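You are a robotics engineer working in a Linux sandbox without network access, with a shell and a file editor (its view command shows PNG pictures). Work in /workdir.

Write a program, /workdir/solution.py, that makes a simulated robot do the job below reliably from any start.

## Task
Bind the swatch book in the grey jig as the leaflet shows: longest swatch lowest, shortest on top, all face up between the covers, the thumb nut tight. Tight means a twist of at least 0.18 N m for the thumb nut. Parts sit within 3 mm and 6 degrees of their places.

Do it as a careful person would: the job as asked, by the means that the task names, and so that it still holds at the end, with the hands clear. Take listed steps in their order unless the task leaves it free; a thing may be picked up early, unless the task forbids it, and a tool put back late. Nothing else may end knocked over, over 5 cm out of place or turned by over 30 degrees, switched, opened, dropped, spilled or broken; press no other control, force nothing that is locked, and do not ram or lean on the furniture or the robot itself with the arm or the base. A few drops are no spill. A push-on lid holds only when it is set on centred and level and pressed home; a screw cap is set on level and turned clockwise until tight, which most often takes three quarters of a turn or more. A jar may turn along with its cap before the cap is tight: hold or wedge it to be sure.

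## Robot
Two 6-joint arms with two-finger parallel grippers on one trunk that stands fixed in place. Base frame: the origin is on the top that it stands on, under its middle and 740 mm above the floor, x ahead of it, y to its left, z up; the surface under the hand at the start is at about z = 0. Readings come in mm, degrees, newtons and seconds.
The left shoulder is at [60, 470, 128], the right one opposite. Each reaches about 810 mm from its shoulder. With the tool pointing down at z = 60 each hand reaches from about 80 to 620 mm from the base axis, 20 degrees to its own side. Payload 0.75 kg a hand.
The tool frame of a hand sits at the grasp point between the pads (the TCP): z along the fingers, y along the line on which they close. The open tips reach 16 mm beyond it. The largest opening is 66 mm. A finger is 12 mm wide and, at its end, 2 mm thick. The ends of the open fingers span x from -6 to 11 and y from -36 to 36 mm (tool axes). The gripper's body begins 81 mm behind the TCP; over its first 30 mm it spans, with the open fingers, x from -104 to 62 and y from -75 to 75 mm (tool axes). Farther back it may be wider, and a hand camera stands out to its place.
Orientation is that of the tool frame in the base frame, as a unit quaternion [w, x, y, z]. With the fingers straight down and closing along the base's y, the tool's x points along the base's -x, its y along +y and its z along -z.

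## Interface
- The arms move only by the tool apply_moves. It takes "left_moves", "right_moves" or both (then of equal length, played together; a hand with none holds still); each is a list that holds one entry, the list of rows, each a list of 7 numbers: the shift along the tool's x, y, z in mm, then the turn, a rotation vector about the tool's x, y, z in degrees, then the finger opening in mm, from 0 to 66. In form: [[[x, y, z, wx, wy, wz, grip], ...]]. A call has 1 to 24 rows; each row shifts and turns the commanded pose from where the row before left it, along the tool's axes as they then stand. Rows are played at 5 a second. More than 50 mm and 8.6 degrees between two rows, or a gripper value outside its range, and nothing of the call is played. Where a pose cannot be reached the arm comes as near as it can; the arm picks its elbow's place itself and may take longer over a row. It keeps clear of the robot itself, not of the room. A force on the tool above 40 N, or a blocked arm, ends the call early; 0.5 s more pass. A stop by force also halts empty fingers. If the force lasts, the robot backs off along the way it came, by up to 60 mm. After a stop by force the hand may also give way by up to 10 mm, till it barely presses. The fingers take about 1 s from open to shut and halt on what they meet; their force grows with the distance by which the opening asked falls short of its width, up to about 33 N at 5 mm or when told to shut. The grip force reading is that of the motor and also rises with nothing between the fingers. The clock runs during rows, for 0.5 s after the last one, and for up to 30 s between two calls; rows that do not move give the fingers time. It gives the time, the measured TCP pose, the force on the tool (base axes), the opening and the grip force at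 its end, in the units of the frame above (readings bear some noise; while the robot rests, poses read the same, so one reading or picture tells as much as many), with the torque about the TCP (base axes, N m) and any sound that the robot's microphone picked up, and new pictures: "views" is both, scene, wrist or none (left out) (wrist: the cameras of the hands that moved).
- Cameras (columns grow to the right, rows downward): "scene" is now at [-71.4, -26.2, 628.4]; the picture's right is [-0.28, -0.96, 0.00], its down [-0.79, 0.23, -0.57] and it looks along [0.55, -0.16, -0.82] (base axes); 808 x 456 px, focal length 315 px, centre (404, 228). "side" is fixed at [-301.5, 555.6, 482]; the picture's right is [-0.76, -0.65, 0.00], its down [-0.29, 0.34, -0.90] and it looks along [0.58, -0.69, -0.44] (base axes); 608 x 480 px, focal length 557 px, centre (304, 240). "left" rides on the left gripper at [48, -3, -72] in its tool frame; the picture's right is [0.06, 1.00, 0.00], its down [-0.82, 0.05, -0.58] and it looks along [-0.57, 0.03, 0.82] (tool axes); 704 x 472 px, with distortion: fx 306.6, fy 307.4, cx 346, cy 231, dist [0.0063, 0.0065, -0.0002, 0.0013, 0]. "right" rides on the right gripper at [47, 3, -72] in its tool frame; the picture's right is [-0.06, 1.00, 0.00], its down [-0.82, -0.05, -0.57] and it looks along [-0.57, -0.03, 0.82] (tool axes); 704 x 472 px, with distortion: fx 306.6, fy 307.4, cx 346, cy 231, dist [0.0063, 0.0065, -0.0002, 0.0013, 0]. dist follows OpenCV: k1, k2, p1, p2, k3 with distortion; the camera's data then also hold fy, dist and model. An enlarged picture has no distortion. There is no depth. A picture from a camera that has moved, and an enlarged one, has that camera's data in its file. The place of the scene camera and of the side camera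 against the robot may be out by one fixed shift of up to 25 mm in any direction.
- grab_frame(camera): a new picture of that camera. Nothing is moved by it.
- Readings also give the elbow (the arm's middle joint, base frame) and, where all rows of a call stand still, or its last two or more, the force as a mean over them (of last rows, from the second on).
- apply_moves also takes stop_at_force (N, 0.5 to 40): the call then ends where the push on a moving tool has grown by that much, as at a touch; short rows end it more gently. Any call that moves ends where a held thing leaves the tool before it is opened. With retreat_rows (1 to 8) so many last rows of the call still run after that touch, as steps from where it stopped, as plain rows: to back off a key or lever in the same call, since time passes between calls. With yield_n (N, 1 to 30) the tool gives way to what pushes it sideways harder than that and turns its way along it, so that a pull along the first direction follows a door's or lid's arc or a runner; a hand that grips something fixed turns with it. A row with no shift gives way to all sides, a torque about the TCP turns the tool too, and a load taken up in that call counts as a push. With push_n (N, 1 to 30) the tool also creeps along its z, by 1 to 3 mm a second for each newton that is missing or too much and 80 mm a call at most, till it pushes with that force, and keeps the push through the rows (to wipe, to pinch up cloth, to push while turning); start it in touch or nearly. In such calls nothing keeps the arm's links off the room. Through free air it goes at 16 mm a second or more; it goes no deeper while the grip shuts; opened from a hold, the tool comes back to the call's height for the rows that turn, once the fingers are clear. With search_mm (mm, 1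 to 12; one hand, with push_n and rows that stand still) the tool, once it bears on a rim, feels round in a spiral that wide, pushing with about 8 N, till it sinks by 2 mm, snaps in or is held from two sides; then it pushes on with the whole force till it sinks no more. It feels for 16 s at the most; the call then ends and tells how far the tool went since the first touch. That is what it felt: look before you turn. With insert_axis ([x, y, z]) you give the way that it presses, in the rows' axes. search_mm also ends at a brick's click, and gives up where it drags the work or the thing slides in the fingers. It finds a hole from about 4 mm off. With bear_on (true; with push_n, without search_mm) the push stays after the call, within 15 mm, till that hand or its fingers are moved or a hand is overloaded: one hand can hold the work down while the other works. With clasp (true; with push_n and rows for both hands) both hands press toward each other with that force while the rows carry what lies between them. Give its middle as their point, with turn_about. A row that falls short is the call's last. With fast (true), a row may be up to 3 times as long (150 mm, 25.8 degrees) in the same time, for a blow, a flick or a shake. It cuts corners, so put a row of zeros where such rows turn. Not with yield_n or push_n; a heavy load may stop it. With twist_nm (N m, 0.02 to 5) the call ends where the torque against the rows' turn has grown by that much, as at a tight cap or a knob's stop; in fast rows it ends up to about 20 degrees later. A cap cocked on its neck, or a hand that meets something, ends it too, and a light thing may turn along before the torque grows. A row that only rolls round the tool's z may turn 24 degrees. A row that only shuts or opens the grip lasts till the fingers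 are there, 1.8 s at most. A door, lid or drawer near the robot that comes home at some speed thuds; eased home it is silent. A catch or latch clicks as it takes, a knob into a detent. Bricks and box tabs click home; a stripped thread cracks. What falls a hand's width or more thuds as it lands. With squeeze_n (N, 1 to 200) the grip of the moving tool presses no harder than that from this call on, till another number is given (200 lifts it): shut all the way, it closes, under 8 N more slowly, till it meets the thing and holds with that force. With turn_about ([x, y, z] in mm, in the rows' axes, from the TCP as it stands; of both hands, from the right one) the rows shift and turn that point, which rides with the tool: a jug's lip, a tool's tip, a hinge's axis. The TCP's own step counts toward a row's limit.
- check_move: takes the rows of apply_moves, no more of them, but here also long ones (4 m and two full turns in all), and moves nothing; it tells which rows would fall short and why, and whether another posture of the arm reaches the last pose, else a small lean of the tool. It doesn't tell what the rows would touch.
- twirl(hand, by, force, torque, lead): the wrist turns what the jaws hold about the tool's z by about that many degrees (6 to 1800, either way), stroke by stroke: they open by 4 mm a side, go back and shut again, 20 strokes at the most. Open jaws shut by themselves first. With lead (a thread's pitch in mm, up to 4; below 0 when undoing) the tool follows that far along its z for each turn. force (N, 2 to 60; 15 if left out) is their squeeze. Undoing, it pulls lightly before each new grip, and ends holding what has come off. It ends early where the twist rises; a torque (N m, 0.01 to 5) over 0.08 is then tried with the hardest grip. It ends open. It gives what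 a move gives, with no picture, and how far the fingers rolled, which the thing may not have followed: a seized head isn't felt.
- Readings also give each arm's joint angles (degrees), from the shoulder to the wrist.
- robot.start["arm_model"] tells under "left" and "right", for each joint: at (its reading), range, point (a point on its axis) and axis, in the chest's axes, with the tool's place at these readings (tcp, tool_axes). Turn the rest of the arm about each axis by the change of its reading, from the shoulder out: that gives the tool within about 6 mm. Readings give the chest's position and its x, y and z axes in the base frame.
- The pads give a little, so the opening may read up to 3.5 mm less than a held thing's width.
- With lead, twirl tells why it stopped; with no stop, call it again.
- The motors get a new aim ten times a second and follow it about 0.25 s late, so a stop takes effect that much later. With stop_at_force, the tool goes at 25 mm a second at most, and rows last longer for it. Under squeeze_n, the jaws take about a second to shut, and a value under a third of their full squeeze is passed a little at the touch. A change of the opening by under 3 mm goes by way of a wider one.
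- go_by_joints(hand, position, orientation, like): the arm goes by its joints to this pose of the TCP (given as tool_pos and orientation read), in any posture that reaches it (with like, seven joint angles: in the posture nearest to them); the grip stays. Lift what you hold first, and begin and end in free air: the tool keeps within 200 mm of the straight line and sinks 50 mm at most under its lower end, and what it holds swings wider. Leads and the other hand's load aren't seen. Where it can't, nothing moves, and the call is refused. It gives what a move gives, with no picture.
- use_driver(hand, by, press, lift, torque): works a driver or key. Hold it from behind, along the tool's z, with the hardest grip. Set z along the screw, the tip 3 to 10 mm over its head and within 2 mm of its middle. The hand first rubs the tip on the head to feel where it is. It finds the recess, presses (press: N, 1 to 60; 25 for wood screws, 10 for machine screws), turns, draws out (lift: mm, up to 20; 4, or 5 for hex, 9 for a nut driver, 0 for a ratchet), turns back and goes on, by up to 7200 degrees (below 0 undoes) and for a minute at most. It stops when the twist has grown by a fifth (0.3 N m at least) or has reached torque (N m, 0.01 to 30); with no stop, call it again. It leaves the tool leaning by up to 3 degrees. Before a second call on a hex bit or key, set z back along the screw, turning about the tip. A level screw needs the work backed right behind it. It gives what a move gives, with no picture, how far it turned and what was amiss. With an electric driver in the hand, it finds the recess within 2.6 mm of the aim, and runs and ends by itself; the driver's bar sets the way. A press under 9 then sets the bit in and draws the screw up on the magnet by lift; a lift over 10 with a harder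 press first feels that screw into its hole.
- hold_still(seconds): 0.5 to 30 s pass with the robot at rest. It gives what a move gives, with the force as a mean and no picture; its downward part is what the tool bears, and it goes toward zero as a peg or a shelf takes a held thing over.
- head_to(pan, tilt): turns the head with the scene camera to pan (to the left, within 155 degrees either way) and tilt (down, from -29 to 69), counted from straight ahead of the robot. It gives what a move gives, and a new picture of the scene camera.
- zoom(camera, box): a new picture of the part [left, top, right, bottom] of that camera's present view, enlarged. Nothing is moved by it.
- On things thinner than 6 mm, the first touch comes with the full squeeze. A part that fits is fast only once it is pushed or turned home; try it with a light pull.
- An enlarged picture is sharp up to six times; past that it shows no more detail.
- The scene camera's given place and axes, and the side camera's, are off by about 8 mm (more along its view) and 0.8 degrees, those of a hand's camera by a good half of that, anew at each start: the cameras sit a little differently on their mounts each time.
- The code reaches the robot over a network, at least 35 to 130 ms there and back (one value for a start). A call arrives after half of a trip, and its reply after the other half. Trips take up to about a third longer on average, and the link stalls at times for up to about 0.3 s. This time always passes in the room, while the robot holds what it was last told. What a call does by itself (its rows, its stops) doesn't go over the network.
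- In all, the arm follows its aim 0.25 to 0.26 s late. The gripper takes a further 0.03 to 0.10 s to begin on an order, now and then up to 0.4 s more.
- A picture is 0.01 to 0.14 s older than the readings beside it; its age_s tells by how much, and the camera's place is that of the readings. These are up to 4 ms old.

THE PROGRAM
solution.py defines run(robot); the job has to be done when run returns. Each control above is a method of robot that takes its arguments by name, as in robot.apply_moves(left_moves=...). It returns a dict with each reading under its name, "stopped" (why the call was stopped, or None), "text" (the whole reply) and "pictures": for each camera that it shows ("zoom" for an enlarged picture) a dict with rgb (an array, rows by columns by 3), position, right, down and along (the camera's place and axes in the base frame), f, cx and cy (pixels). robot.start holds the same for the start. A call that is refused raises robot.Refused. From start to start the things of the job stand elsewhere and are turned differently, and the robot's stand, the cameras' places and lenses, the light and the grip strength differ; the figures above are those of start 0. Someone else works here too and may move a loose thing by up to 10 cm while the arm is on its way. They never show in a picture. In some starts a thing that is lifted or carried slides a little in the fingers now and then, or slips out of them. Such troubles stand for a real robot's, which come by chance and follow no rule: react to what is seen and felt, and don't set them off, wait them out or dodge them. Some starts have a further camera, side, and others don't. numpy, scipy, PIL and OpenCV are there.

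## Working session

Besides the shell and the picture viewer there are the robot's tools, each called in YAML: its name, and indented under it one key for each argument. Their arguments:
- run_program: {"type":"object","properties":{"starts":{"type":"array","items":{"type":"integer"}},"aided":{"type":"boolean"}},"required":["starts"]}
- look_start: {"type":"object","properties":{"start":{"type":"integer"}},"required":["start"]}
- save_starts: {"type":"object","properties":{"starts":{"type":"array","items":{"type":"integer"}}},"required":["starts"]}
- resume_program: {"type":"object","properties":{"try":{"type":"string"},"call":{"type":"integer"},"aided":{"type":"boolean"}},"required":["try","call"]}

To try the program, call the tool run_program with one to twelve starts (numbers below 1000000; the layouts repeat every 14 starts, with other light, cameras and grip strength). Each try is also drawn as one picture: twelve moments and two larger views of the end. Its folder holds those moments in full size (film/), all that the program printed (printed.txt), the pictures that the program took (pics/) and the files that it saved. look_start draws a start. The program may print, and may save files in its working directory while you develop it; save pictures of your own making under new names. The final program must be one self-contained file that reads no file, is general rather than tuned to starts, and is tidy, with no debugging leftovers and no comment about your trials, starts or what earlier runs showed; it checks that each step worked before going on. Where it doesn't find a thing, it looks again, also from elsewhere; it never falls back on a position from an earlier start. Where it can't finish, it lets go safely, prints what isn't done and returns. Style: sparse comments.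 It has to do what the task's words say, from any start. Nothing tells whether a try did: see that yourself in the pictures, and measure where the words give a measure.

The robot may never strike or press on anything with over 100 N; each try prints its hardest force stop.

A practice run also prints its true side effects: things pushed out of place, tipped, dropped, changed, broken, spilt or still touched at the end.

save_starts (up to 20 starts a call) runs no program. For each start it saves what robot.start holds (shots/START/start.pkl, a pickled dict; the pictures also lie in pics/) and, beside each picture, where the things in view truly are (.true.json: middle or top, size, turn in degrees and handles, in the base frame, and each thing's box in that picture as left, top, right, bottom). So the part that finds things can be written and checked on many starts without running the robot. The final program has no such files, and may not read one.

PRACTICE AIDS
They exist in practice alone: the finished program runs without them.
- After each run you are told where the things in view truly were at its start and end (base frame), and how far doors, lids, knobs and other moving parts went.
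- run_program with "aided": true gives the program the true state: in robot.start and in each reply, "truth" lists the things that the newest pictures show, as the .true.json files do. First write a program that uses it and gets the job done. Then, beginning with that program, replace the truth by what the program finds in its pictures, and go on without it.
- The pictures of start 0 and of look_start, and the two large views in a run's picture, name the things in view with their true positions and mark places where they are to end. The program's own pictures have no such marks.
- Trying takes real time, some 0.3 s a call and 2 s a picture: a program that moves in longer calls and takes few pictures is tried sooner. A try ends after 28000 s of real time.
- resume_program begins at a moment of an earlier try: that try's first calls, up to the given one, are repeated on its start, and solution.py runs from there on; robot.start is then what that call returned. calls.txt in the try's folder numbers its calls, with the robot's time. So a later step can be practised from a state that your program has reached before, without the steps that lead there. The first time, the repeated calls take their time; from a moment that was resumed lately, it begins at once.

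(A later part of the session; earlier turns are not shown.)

```bash
cd /workdir; cat dev/src/c_things.py dev/src/d_arm.py
```

```text
# Cards have their origin on the top face at the hole or post, with x toward that end.
# The jig has its origin on the table under the post's place, the nut at the middle of its top.
HALF_WIDTH, HEAD, EYELET = 27.0, 15.5, 6.45
RAIL_TOP, WALL_TOP, POST_FOOT, POST_TOP, FINGER_TIP = 20.0, 62.9, 25.0, 75.0, 15.7
SIDES, HEAD_END, TAIL_END, RING = range(4)

JIG = [block((-189.3, 39.4), (-54.6, 54.6), (1.3, 10)), block((-10.5, 23.9), (-35.6, 35.6), (10, WALL_TOP))]
TIPS = np.array([[7.9, 0, FINGER_TIP], [-1.6, 0, FINGER_TIP]])
POST = np.vstack([circle(3, POST_FOOT - POST_TOP), circle(3, -1.3), circle(1.8, 0)])


class Card:
    width, close_up = 2 * HALF_WIDTH, False

    def __init__(self, name, length, thickness, eyelet=True):
        self.name, self.length, self.thickness, self.eyelet = name, length, thickness, eyelet
        self.mark, self.heel = (RING, -47) if eyelet else (HEAD_END, -65)
        self.slides = [slide for slide in (0, 25, 45, -30) if self.heel + slide > HEAD - length + 10]
        self.solid = block((HEAD - length, HEAD), (-HALF_WIDTH, HALF_WIDTH), (-thickness, 0))
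        self.middle = shift(HEAD - length / 2)
        self.lookout = shift(HEAD - length + 22, 0, 110) @ DOWN
        face = block(np.arange(HEAD - length + 14, HEAD - 6, 1.3), np.arange(-21, 21.1, 1.1), [0])
        self.face = face[(np.abs(face[:, 1]) > 11) | (face[:, 0] < -12)]

    def shape(self, eye):
        points, tangents, _ = silhouette([self.solid], eye, 3)
        if eye[2] < 165:  # from close by, a visible cut face makes a double edge
            points, tangents = points[points[:, 2] > -0.1], tangents[points[:, 2] > -0.1]
        off_label = (points[:, 0] > HEAD - self.length + 12) | (points[:, 1] > 7) | (self.thickness > 4)
        points, tangents = points[off_label], tangents[off_label]
        parts = np.where(np.abs(tangents[:, 0]) > 0.5, SIDES, np.where(points[:, 0] > 0, HEAD_END, TAIL_END))
        if not self.eyelet:
            return points, tangents, parts
        ring = circle(EYELET, 0, 28)
        return (np.vstack([points, ring]), np.vstack([tangents, np.cross(unit(ring), [0, 0, 1])]),
                np.r_[parts, [RING] * len(ring)])

    def onto_eyelet(self, shot, guess, reach):
        """Slides a guess over its plane to where an even ring stands out from even surroundings."""
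        spots = block(*[np.arange(-reach, reach + 1)] * 2, [0])
        ring, rim = (shot.pixels(guess, spots[:, None] + circle(radius, 0, 16)) for radius in (5, 9))
        seen, ring, rim = shot.shows(rim).all(1), sample(shot.rgb, ring), sample(shot.rgb, rim)
        merit = seen * norm(ring.mean(1) - rim.mean(1)) / (norm(ring.std(1)) + norm(rim.std(1)) + 20)
        return guess @ shift(*spots[merit.argmax()])

    def match(self, shot, guess, spread):
        """The card's own colours tell its edges from its stripes and from edges behind it."""
        start, near, pinned = guess, np.minimum(spread, [6, 4, 8, 4, 5, 3]), self.eyelet and spread[0] > 3
        if pinned:
            start, near[:2] = self.onto_eyelet(shot, guess, 12 + 1.5 * spread[0]), 0.7
        if max(spread) > 6:
            start = search(shot, start, self.shape, [*near[:2], *spread[2:]] if pinned else spread, (5, 4, 3, 2), pinned=pinned)
        shot = shot.keyed(start, self.face, (1,) if self.eyelet else (1, 0.75, 0.55))
        start = search(shot, start, self.shape, near, (3, 2, 1.4, 1), 1200, pinned=pinned)
        return Fit(shot, guess, self.shape, spread, start)

    def find(self, shot, guess, spread):
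        fits = [self.match(shot, guess, spread)]
        if fits[0].support(self.mark) < 0.8:  # a shadow can pass for the card's edge
            fits.append(Fit(shot, guess, self.shape, spread, self.match(shot.vivid(), guess, spread).pose))
        return max(fits, key=lambda fit: fit.support(SIDES) + 2 * fit.support(self.mark))

    def shown_by(self, fit):
        return fit.support(SIDES) > 0.45 and fit.support(self.mark) > 0.62

    def is_whole_in(self, fit):
        """Whether the card's colour runs right to the tail, on one side of the label at least."""
        shot = fit.shot.keyed(fit.pose, self.face)
        corners = [block(HEAD - self.length + np.arange(2, 9), side * np.arange(6, 23), [0]) for side in (1, -1)]
        return min(np.median(sample(shot.foreign, shot.pixels(fit.pose, c))) for c in corners) < 0.55

    def grasp(self, pitch=0, slide=0, below=1.5):
        """The tool's pose on the card: by its long edges and, unless slid along, just behind the jig's walls."""
        heel = shift(self.heel + slide, 0, -self.thickness - below)
        return heel @ twist([0, 0, 0, 0, -pitch, 0]) @ DOWN @ shift(*-TIPS[int(pitch < 0)])


class Nut:
    name, length, width, thickness, close_up = 'thumb nut', 26.0, 26.0, 15.0, True
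    slides = [0, 45, -45, 90]
    solid = np.vstack([circle(13.5, -thickness), circle(13.5, 0)])
    middle, lookout = shift(), shift(-25, 0, 90) @ DOWN

    def rim(self, eye, radius=13, z=-1.5):
        return circle(radius, z, 80), np.cross([0, 0, 1], circle(1, 0, 80)), np.zeros(80, int)

    def shape(self, eye):
        """The flat top, and round it the foot of the chamfer with its 18 flutes."""
        corners = circle(1, 0, 36) * np.tile([13.5, 12.55], 18)[:, None] - [0, 0, 1.5]
        points, tangents = trace(np.vstack([corners, corners[:1]]), 0.8)
        return tuple(map(np.concatenate, zip(self.rim(eye, 11.5, 0), (points, tangents, [1] * len(points)))))

    def find(self, shot, guess, spread):
        start = search(shot, guess, self.rim, [*spread[:3], 0, 0, 0], gaps=(4, 3, 2, 1.4)) if spread[1] > 3 else guess
        spread = [*np.clip(spread[:3], [1, 0.7, 2], [3, 2, 6]), 0, 0, 7]
        start = search(shot, start, self.shape, spread, gaps=(0.8, 0.5, 0.3, 0.2), rate=crispness)
        fit = Fit(shot, start, self.shape, [0.3, 0.3, 1, 0, 0, 2])
        fit.pose = frame(guess[:3, :3], fit.pose[:3, 3])
        return fit

    def shown_by(self, fit):
        return fit.support(1) > 0.45

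    def grasp(self, pitch=0, slide=0, below=0):
        """The tool's pose on the nut's axis, slid round it, with the tips high enough to pass over the jig's walls."""
        return shift(yaw=slide) @ shift(0.8, 0, 5.5 - self.thickness + FINGER_TIP) @ DOWN


BACK, FRONT, NUT = Card('back cover', 186, 5, eyelet=False), Card('front cover', 78, 5), Nut()
CARDS = [BACK, *(Card('%d mm swatch' % length, length, 4) for length in range(176, 91, -12)), FRONT]
TOPS = RAIL_TOP + np.cumsum([card.thickness + 0.17 for card in CARDS])


def over(jig, pose):
    x, y, _ = (inv(jig) @ pose)[:3, 3]
    return -190 < x < 50 and abs(y) < 45


def book_shape(eye):
    """The stairs that the tails of the cards make in the jig."""
    pieces = []
    for card, top, covered in zip(CARDS, TOPS, [card.length for card in CARDS[1:]] + [44]):
        points, tangents, _ = silhouette([card.solid + [0, 0, top]], eye, 1.5)
        side = np.abs(tangents[:, 0]) > 0.5
        keep = (points[:, 0] < HEAD - covered - 1) & (side | (np.arange(len(points)) % 4 == 0))
        pieces.append((points[keep], tangents[keep], np.where(side, SIDES, TAIL_END)[keep]))
    return tuple(np.concatenate(column) for column in zip(*pieces))


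def jig_shape(eye):
    return silhouette(JIG, eye, 3.5)


def tip_shape(eye):
    points, tangents, parts = silhouette([POST], eye, 0.5)
    return tuple(column[points[:, 2] > -10] for column in (points, tangents, parts))


def finger_corners(opening, side):
    """From the back edge of a finger round its tip to its front edge, in the tool's frame."""
    corners = np.array([[14.1, 15.7, -14], [7.9, 3.5, 15.7], [7.9, 0.1, 15.7], [-1.6, 0.1, 15.7], [-18.1, 4.7, -30]])
    return (corners + [0, opening / 2, 0]) * [1, side, 1]


def fouls(jig, tool):
    """Whether the open hand at this pose would touch the jig's walls."""
    edge = [[7.9, 36.5, FINGER_TIP], [14.1, 48.7, -14], [22, 67, -48], [62, 75, -81], [62, 0, -81], [68, 0, -55]]
    points = trace(edge, 4)[0]
    points = act(inv(jig) @ tool, np.vstack([points, points * [1, -1, 1]]))
    return np.all((points > JIG[1].min(0) - 4) & (points < JIG[1].max(0) + 4), axis=1).any()


def finger_shape(opening):
    traced = [trace(finger_corners(opening, side)[::-side], 1.2) for side in (1, -1)]
    points, tangents = (np.vstack(column) for column in zip(*traced))
    return lambda eye: (points, tangents, (points[:, 1] > 0).astype(int))


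def hide_fingers(shot, tool, opening):
    for side in (1, -1):
        corners = finger_corners(opening, side)
        beyond = [[22, side * (opening / 2 + 34), -48], [-31, side * (opening / 2 + 7), -66], [0, side * 110, -66]]
        shot.hide(tool, np.vstack([corners, beyond]), int(shot.f[0] / 90))


class Arm:
    """Brings the read tool pose onto a target by feeding each joint's lag forward."""

    JOINTS = [0, 1, 3, 4, 5, 6]

    def __init__(self, robot, name):
        self.robot, self.name = robot, name
        self.side = 1 if name == 'left' else -1
        model, chest = robot.start['arm_model'][name], np.array(robot.start['chest position'])
        self.zero, self.limits, points, axes = (np.array(model[k], float)[self.JOINTS]
                                                for k in ('at', 'range', 'point', 'axis'))
        self.points, self.axes = points + chest, unit(axes)
        self.home = frame(square(np.array(model['tool_axes']).T), model['tcp'] + chest)
        self.lean = np.eye(3)
        self.take(robot.start)
        self.grip = 66
        self.aim = self.q.copy()
        self.sag, self.drag = np.zeros(6), np.zeros(6)

    def take(self, reply):
        w, x, y, z = reply[self.name + '_orientation']
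        self.read = frame(Rotation.from_quat([x, y, z, w]).as_matrix(), reply[self.name + '_tool_pos'])
        self.q = self.solve(self.read, np.array(reply[self.name + '_joint angles'])[self.JOINTS])
        self.width = reply[self.name + '_width']
        self.reply = reply

    @property
    def pose(self):
        """The read pose, with the tilt of the hand as its camera last showed it."""
        return frame(self.lean @ self.read[:3, :3], self.read[:3, 3])

    def chain(self, q):
        T, axes, points = np.eye(4), [], []
        for axis, point, R in zip(self.axes, self.points, turn(self.axes * (q - self.zero)[:, None])):
            axes.append(T[:3, :3] @ axis)
            points.append(act(T, point))
            T = T @ frame(R, point - R @ point)
        T = T @ self.home
        return T, np.c_[np.radians(np.cross(axes, T[:3, 3] - np.array(points))), axes].T

    def solve(self, target, q):
        for _ in range(40):
            T, J = self.chain(q)
            error = np.r_[target[:3, 3] - T[:3, 3], untwist(target @ inv(T))[3:]]
            if np.abs(error).max() < 1e-3:
                break
            step = np.linalg.solve(J.T @ J + 1e-3 * np.eye(6), J.T @ error)
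            q = q + step * min(1, 15 / np.abs(step).max())
            q[2] = max(q[2], self.limits[2, 0])
        return q

    def joints_for(self, target, q=None, margin=2):
        """Joint angles for a target, or None if it is out of reach."""
        target = frame(self.lean.T @ target[:3, :3], target[:3, 3])
        q = self.solve(target, self.q if q is None else q)
        near = np.abs(untwist(inv(target) @ self.chain(q)[0])).max() < 0.1
        return q if near and np.all(q > self.limits[:, 0] + margin) and np.all(q < self.limits[:, 1] - margin) else None

    def posture(self, target):
        """Joint angles for a target from any side, with the elbow up."""
        away = target[:2, 3] - self.points[0, :2]
        bearing = -self.side * np.degrees(np.arctan2(away[1], away[0]))
        roll = (bearing + self.side * yaw_of(target @ DOWN) + 180) % 360 - 180
        return self.joints_for(target, np.array([bearing, 20, 60, 0, 100, roll]), margin=5)

    def ease(self, *targets):
        """How far the elbow stays bent at the worst of the targets; 0 if one is out of reach."""
        return min(0 if q is None else q[2] for q in map(self.posture, targets))

    def within_reach(self, target):
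        """The target, drawn toward the shoulder and turned toward the arm's own way as far as need be."""
        for _ in range(15):
            if self.ease(target) > 20:
                break
            target = shift(*15 * unit(self.points[0, :2] - target[:2, 3])) @ target
            target = target @ shift(yaw=2 * np.sign(yaw_of(target @ DOWN)))
        return target

    def meets_itself(self, target):
        """Whether the robot's own body keeps the hand from a target, or would from one a little nearer."""
        target = shift(*10 * unit(self.points[0, :2] - target[:2, 3])) @ frame(self.lean.T @ target[:3, :3], target[:3, 3])
        marks = self.chain(self.aim)[0], shift(z=120) @ target, target
        rows = [[*map(float, untwist(inv(a) @ b)), 66] for a, b in zip(marks, marks[1:])]
        return "robot's body" in self.robot.check_move(**{self.name + '_moves': [rows]})['text']

    def play(self, rows, **options):
        for first in range(0, len(rows), 24):
            part = [[float(v) for v in row] for row in rows[first:first + 24]]
            self.take(self.robot.apply_moves(**{self.name + '_moves': [part]}, **options))
            if self.reply['stopped']:
                self.resume()
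                return False
        return True

    def resume(self):
        """Takes the aim up again after the robot has set it itself."""
        self.aim, self.drag = self.q + self.sag, np.zeros(6)

    def rows_to(self, aim):
        aim = np.clip(aim, self.limits[:, 0] + 0.5, self.limits[:, 1] - 0.5)
        row = untwist(inv(self.chain(self.aim)[0]) @ self.chain(aim)[0])
        pieces = int(max(norm(row[:3]) / 49, norm(row[3:]) / 8.4)) + 1
        marks = [twist(row * i / pieces) for i in range(pieces + 1)]
        self.aim = aim
        return [[*untwist(inv(a) @ b), self.grip] for a, b in zip(marks, marks[1:])]

    def friction(self, target):
        """How far each joint trails its aim while it moves; the shoulder's share grows with the reach."""
        reach = norm(target[:2, 3] - self.points[0, :2])
        return np.array([0.24, np.interp(reach, [270, 540], [0.38, 0.78]), 0.38, 0.16, 0.09, 0.18])

    def move(self, *targets, step=35, learn=True):
        """One pass along straight lines through the targets. False if it was stopped."""
        q, here, way = self.q, self.pose, []
        for target in targets:
            delta = untwist(inv(here) @ target)
            count = int(1.5 * max(norm(delta[:3]) / step, norm(delta[3:]) / 7)) + 1 + (norm(delta[:3]) > 4)
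            drag = np.zeros(6)
            for share in np.sin(np.linspace(0, np.pi / 2, count + 1)[1:]):
                wanted = self.joints_for(here @ twist(delta * share), q, margin=-1)
                if wanted is None:
                    raise Trouble('the %s hand cannot reach there' % self.name)
                moving = np.abs(wanted - q) > 0.035
                drag = np.where(moving, np.sign(wanted - q) * self.friction(target), drag)
                q = np.where(moving, wanted, q)
                way.append(q + self.sag + drag)
            here = target
        self.drag = drag
        if not self.play([row for aim in way for row in self.rows_to(aim)] + self.pause()):
            return False
        if learn and np.abs(q - self.q).max() < 3:
            self.sag += (0.8 if norm(delta[:3]) > 30 else 0.5) * np.where(drag != 0, q - self.q, 0)
        return True

    def miss(self, target):
        """How far the tool is off a target. Its height counts half, being the hardest to hold."""
        return max(norm((self.pose - target)[:3, 3] * [1, 1, 0.5]), 2 * norm(untwist(inv(target) @ self.pose)[3:]))

    def goto(self, *targets, within=2.5, step=35):
        """Moves through free air and settles on the last target."""
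        for _ in range(5):
            if not self.move(*targets, step=step):
                raise Trouble('the %s hand met something: %s' % (self.name, self.reply['stopped']))
            targets = targets[-1:]
            if self.miss(targets[0]) < within:
                break

    def sink(self, target, point=(0, 0, 0), within=0.8, press=10):
        """Comes down on a target in short steps. The heavy joints never turn back, as their friction would throw the
        hand off; the wrist keeps a point of the tool over its mark. False if something holds the hand up."""
        mark, owed, spare = act(target, point), 0, 3
        for _ in range(25):
            here = act(self.pose, point)
            (*aside, rise), yaw = mark - here, yaw_of(target @ inv(self.pose))
            spare -= rise > -1
            if rise > -1 and (max(norm(aside), 1.5 * abs(yaw)) < within or spare < 0):
                return True
            down = np.clip(-0.5 * rise, np.clip(-rise - 0.5, 0, 3), 9)
            J = self.chain(self.q)[1]
            swing = np.cross(np.radians(J[3:, 3:].T), here - self.read[:3, 3]).T + J[:3, 3:]
            change = np.linalg.solve(J, [0, 0, -down, 0, 0, 0])
            change[3:] += 0.7 * np.linalg.solve(np.vstack([swing[:2], J[5, 3:]]), [*aside, yaw])
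            least = np.repeat([0.03 * down + 0.02, 0.03], 3)
            turning = (np.abs(change) > least) & (change * self.drag <= 0)
            lag = self.aim - self.q - self.sag - self.drag
            lag[3:] = np.clip(lag[3:], -0.5, 0.5)
            self.drag = np.where(turning, 0.6 * np.sign(change) * self.friction(target), self.drag)
            if not self.play(self.rows_to(self.q + self.sag + self.drag + lag + change) + self.pause()):
                return False
            owed = max(owed + down - here[2] + act(self.pose, point)[2], 0)
            if owed > press:
                break
        self.play(self.rows_to(self.q + self.sag + self.drag) + self.pause())
        return False

    def pause(self, rows=1):
        return [[0] * 6 + [self.grip]] * rows

    def roll(self, angle, step=24, **options):
        """Turns the last joint alone, clockwise as seen from above. False if it was stopped."""
        count = int(abs(angle) / step) + 1
        self.aim[5] -= self.side * angle
        return self.play([[0, 0, 0, 0, 0, angle / count, self.grip]] * count, **options)

    def roll_left(self, way):
        """How far the last joint can still turn clockwise (1) or anticlockwise (-1)."""
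        return 155 + way * self.side * self.q[5]

    def travel(self, target, within=6):
        """Rises, crosses the table and comes down on the target, rolling the wrist the way it has room for."""
        goal = self.posture(target)
        if goal is None:
            raise Trouble('the %s hand cannot reach there' % self.name)
        height = max(self.read[2, 3], target[2, 3])
        count = int(np.abs(goal - self.q)[[0, 5]].max() / 60) + 2
        way = []
        for q in np.linspace(self.q, goal, count):
            T = self.chain(q)[0]
            way.append(frame(self.lean @ T[:3, :3], [*T[:2, 3], height]))
        way = [T for T in way if min(norm(untwist(inv(end) @ T)) for end in (self.pose, target)) > 15 and self.ease(T)]
        self.goto(*way, target, within=within)

    def set_grip(self, opening, **options):
        self.grip = opening
        self.play(self.pause(2), **options)
```

```bash
cd /workdir; cat dev/src/e_survey.py dev/src/f_hand.py
```

```text
class Plan(Shot):
    """Scene pictures joined into one view straight down, a pixel to the millimetre at the given height."""

    NEAR, FAR, WIDE = 40, 660, 660

    def __init__(self, shots, level=RAIL_TOP):
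        self.level, eye = level, shots[0].pose[:3, 3]
        x, y = np.mgrid[self.FAR:self.NEAR:-1, self.WIDE:-self.WIDE:-1]
        ground = np.stack([x, y, np.full(x.shape, level)], -1)
        total, weights = np.zeros(ground.shape), np.full(x.shape + (1,), 1e-6)
        for shot in shots:
            uv = shot.pixels(np.eye(4), ground)
            weight = sample(cv2.distanceTransform(shot.clear, cv2.DIST_L2, 3), uv)[..., None] ** 2
            total, weights = total + weight * sample(shot.rgb, uv), weights + weight
        super().__init__({'rgb': total / weights, 'position': eye, 'f': eye[2] - level,
                          'right': [0, -1, 0], 'down': [-1, 0, 0], 'along': [0, 0, -1],
                          'cx': self.WIDE - eye[1] + 0.5, 'cy': self.FAR - eye[0] + 0.5})
        self.clear &= weights[..., 0] > 1
        self.table = np.median(self.rgb[self.clear > 0], axis=0)
        self.tint = cv2.GaussianBlur(self.rgb / self.table, (0, 0), 1)

    def place(self, uv, z, yaw=0):
        eye = self.pose[:3, 3]
        ray = np.array([self.FAR - uv[1], self.WIDE - uv[0], self.level]) - eye
        return shift(*(eye + ray * (eye[2] - z) / self.f[0]), yaw)

    def peaks(self, response, least, count):
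        response = (response * self.clear).astype(np.float32)
        v, u = np.nonzero((response == cv2.dilate(response, np.ones((21, 21)))) & (response > least))
        return [(u[i], v[i]) for i in np.argsort(-response[v, u])[:count]]

    def strips(self, mask, least_width, least_area, z):
        """The middle of each large patch of a mask, once for each way along it."""
        disc = cv2.getStructuringElement(cv2.MORPH_ELLIPSE, (least_width, least_width))
        mask = cv2.morphologyEx((mask * self.clear).astype(np.uint8), cv2.MORPH_CLOSE, np.ones((7, 7)))
        mask = cv2.morphologyEx(mask, cv2.MORPH_OPEN, disc)
        for contour in cv2.findContours(mask, cv2.RETR_EXTERNAL, cv2.CHAIN_APPROX_NONE)[0]:
            if least_area < cv2.contourArea(contour) < 4 * least_area:
                middle, (a, b), angle = cv2.minAreaRect(contour)
                yield [self.place(middle, z, flip - angle - 90 * (a > b)) for flip in (0, 180)]

    def find_jig(self):
        dark = (self.tint.max(2) < 0.68) & (self.tint.min(2) > 0.65 * self.tint.max(2))
        fits = [locate(self, middle @ shift(70, 0, -10), jig_shape, [12, 8, 12, 0.7, 0.7, 4])
                for ways in self.strips(dark, 61, 16000, 10) for middle in ways]
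        return max((fit for fit in fits if fit.support() > 0.7), key=Fit.support, default=None)

    def find_back_cover(self):
        """Poses of long teal cards, each with its head at the end that shows the brass post best."""
        def post(fit):
            line = np.outer(range(15, 46, 3), [0, 0, 1])
            return max(brassiness(self.colour(fit.pose @ twist([0, 0, 0, roll, 0, 0]), line) / self.table)
                       for roll in range(-45, 46, 3))

        red, green, blue = np.moveaxis(self.tint, 2, 0)
        teal = (red < 0.62 * np.minimum(green, blue)) & (np.abs(green - blue) < 0.25 * green)
        fits = [max((locate(self, middle @ inv(BACK.middle), BACK.shape, [6, 6, 3, 12, 2, 3]) for middle in ways), key=post)
                for ways in self.strips(teal, 19, 4300, self.level)]
        return [fit.pose for fit in sorted(fits, key=post, reverse=True) if fit.support() > 0.55]

    def card_at(self, spot):
        """Reads the way and length of the card round an eyelet. Returns how sure that is, its pose and its length."""
        xs, yaws, ends = np.arange(HEAD + 3, -190, -1.5), np.arange(0, 360, 2), np.arange(-21, 22, 7)
        ys = np.r_[HALF_WIDTH - 3.5, 3.5 - HALF_WIDTH, HALF_WIDTH + 3.5, -3.5 - HALF_WIDTH, ends]
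        origin, grid = self.place(spot, self.level), block(xs, ys, [0])
        own = self.colour(origin, np.vstack([circle(10, 0), circle(12, 0)]))
        uv = self.pixels(origin, grid @ turn(np.outer(yaws, [0, 0, -1])))
        apart = norm(sample(self.rgb, uv) - own).reshape(len(yaws), len(xs), len(ys))
        other = apart / (apart + 25)
        sides = (other[..., 2:4] - other[..., :2]).sum(2)
        across = other[..., 4:].mean(2)
        step = across[:, 4:] - across[:, :-4]
        merit = (np.cumsum(sides[:, 2:-2] - 0.25, axis=1) + 36 * (step - step[:, :1]))[:, 45:]
        way, end = np.unravel_index(merit.argmax(), merit.shape)
        length = HEAD - xs[end + 47]
        return merit.max() / length ** 0.5, origin @ shift(yaw=yaws[way]), length

    def find_cards(self):
        """Every card with an eyelet, as (length, pose)."""
        def around(image, inner, outer):
            radius = np.hypot(*np.mgrid[-13:14, -13:14])
            kernel = ((radius >= inner) & (radius <= outer)).astype(np.float32)
            return cv2.filter2D(image, -1, kernel / kernel.sum())

        rim = around(self.tint, 9, 12)
        unevenness = np.sqrt(np.abs(around(self.tint ** 2, 9, 12) - rim ** 2).sum(2))
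        response = norm(around(self.tint, 0, 6.5) - rim) / (unevenness + 0.15)
        return [(length, pose) for merit, pose, length in map(self.card_at, self.peaks(response, 1.8, 24)) if merit > 4]

    def find_nuts(self):
        """Places of round brass things, the likeliest first."""
        brass = np.clip(brassiness(self.tint), 0, 0.75).astype(np.float32)
        radius = np.hypot(*np.mgrid[-26:27, -26:27])
        core, rim = radius < 12, (radius > 21) & (radius < 26)
        response = cv2.filter2D(brass, -1, core / core.sum() - rim / rim.sum())
        return [self.place(uv, NUT.thickness / 2) @ shift(z=NUT.thickness / 2) for uv in self.peaks(response, 0.35, 3)]

    def bare_spots(self, part):
        """Places on the table between the arms for a part and the fingers beside it, the barest first."""
        marks = norm(self.tint - cv2.GaussianBlur(self.tint, (0, 0), 6)) + 0.2 * norm(self.tint - 1)
        marks = np.where(self.clear, marks, 1).astype(np.float32)
        area = block(np.arange(-part.length / 2 - 15, part.length / 2 + 16, 4), np.arange(-44, 45, 4), [0])
        spots = [shift(x, y, 0, yaw) for x in range(100, 361, 15) for y in range(-150, 151, 15)
                 for yaw in range(-80, 81, 20)]
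        spots.sort(key=lambda spot: (sample(marks, self.pixels(spot, area)) ** 4).mean())
        return [spot @ inv(part.middle) @ shift(z=part.thickness) for spot in spots]


def brassiness(tint):
    red, green, blue = np.moveaxis(tint, -1, 0)
    return (np.minimum(red, 1.3 * green) - blue) / (np.maximum(red, green) + 0.05)


class Hand(Arm):
    """An arm with its camera. Places are kept as this hand sees them, since each arm reads a little off."""

    def __init__(self, robot, name):
        super().__init__(robot, name)
        self.lens = Shot(robot.start['pictures'][name])
        self.nominal = self.mount = inv(self.read) @ self.lens.pose
        self.offset = np.eye(4)
        self.jig = self.jig_lean = self.pitch = None
        self.part = self.held = None

    def shot(self, fingers=True, box=None):
        if box is None:
            shot = Shot(self.robot.grab_frame(camera=self.name)['pictures'][self.name])
        else:
            shot = Shot(self.robot.zoom(camera=self.name, box=[int(v) for v in box])['pictures']['zoom'])
        self.read = shot.pose @ inv(self.nominal)
        shot.pose = self.pose @ self.mount
        if fingers:
            hide_fingers(shot, self.pose, self.width + 1)
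        return shot

    def close_up(self, place, reach):
        """An enlarged picture of all that lies within reach of a place."""
        centre = act(inv(self.pose @ self.mount), place)
        half = np.clip(reach * self.lens.f[0] / centre[2], 40, 150) * np.array([1.5, 1])
        middle = np.clip(self.lens.project(centre), half, self.lens.rgb.shape[1::-1] - half)
        return self.shot(box=np.r_[middle - half, middle + half])

    def park(self, forward=0):
        spot = shift(300 + forward, 330 * self.side, 260) @ DOWN
        if norm(spot[:3, 3] - self.read[:3, 3]) > 25:
            self.travel(spot, within=20)

    def rise(self, height):
        if self.read[2, 3] < height - 8:
            self.goto(self.within_reach(shift(z=height - self.read[2, 3]) @ self.pose), within=10)

    def calibrate(self):
        """Finds how the camera really sits from the outline of the fingers."""
        for forward in (0, -70, 50, -35):
            self.park(forward)
            shot = self.shot(fingers=False)
            fit = locate(shot, self.pose, finger_shape(self.width), [6, 4, 6, 0.45, 0.45, 0.45],
                         gaps=(3, 2.5, 2, 1.5, 1, 0.7, 0.5))
            if min(fit.support(0), fit.support(1)) > 0.8:
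                self.mount = inv(fit.pose) @ shot.pose
                return
        raise Trouble('the %s camera does not show its fingers' % self.name)

    def align(self, seen, known):
        """Takes a thing whose turn is known as the measure of the hand's own, and returns its place anew."""
        before = self.pose
        self.lean = known[:3, :3] @ seen[:3, :3].T @ self.lean
        return self.pose @ inv(before) @ seen

    def see_jig(self, spread):
        """Measures the jig from where the hand is, and returns the picture."""
        shot = self.shot()
        fit = Fit(shot, self.jig, jig_shape, np.minimum(spread, [1.5, 1.5, 1.5, 0.5, 0.5, 0.5]))
        if max(spread) > 4 or min(fit.support(), fit.support(1)) < 0.9:
            fit = max(fit, locate(shot, self.jig, jig_shape, spread), key=lambda fit: fit.support() + fit.support(1))
        if fit.support() < 0.6:
            raise Trouble('the %s camera does not show the jig' % self.name)
        self.jig, self.jig_lean = self.align(fit.pose, self.jig), self.lean
        shot.pose = self.pose @ self.mount
        return shot

    def see(self, part, guess, spread, shot=None, wider=None):
        shot = self.close_up(guess[:3, 3], 25 + 2 * spread[0]) if part.close_up else shot or self.shot()
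        fit = part.find(shot, guess, spread)
        if part.shown_by(fit):
            return fit
        if wider is None:
            raise Trouble('the %s is not where it was' % part.name)
        return self.see(part, guess, wider, shot)

    def holds(self, part):
        return part.width - 5 < self.width < part.width + 3 and self.grip < self.width

    def check_hold(self):
        if not self.holds(self.part):
            raise Trouble('the %s has slipped out' % self.part.name)

    def see_held(self, spread):
        """Measures how the held part sits in the fingers, and returns how far it has shifted in them."""
        self.check_hold()
        before, fit = self.held, self.see(self.part, self.pose @ self.held, spread, wider=[8, 2, 7, 3, 8, 2])
        self.held = inv(self.pose) @ fit.pose
        return norm((self.held - before)[:3, 3])

    def seize(self, part, pose, pitch, slide=0):
        """Comes down on a part by sight and shuts the fingers on it."""
        below = -0.5 if over(self.jig, pose) else np.clip(pose[2, 3] - part.thickness - 5, 0, 1.5)
        grasp = part.grasp(pitch, slide, below)
        self.travel(shift(z=30) @ pose @ grasp, within=3)
        pose = self.see(part, pose, [4, 4, 4, 1.5, 1.5, 1.5], wider=[8, 8, 10, 4, 4, 3]).pose
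        if part is not NUT and tilt_of(pose) < 3:
            pose = self.align(pose, levelled(pose))
        self.grip = min(part.width + 18, 66)
        self.move(shift(z=7) @ pose @ shift(z=10) @ grasp)
        self.sink(pose @ shift(z=10) @ grasp, within=2)
        pose = self.see(part, pose, [1.5, 1.5, 1.5, 0.7, 0.7, 0.7]).pose
        self.sink(pose @ grasp, (0, 0, FINGER_TIP), press=7)
        self.part, self.held = part, inv(self.pose) @ pose
        self.set_grip(0)
        if not self.holds(part):
            raise Trouble('the fingers missed the %s' % part.name)

    def feel(self):
        """Feels the held part onto what lies under it, then touches down anew to leave the hand without a load."""
        if self.play(self.pause(6), push_n=5, search_mm=4) and self.play([[0, 0, 3, 0, 0, 0, 0]] * 2, stop_at_force=1):
            self.resume()

    def let_go(self):
        if self.grip < 66:
            self.set_grip(66)
        self.part = self.held = None
```

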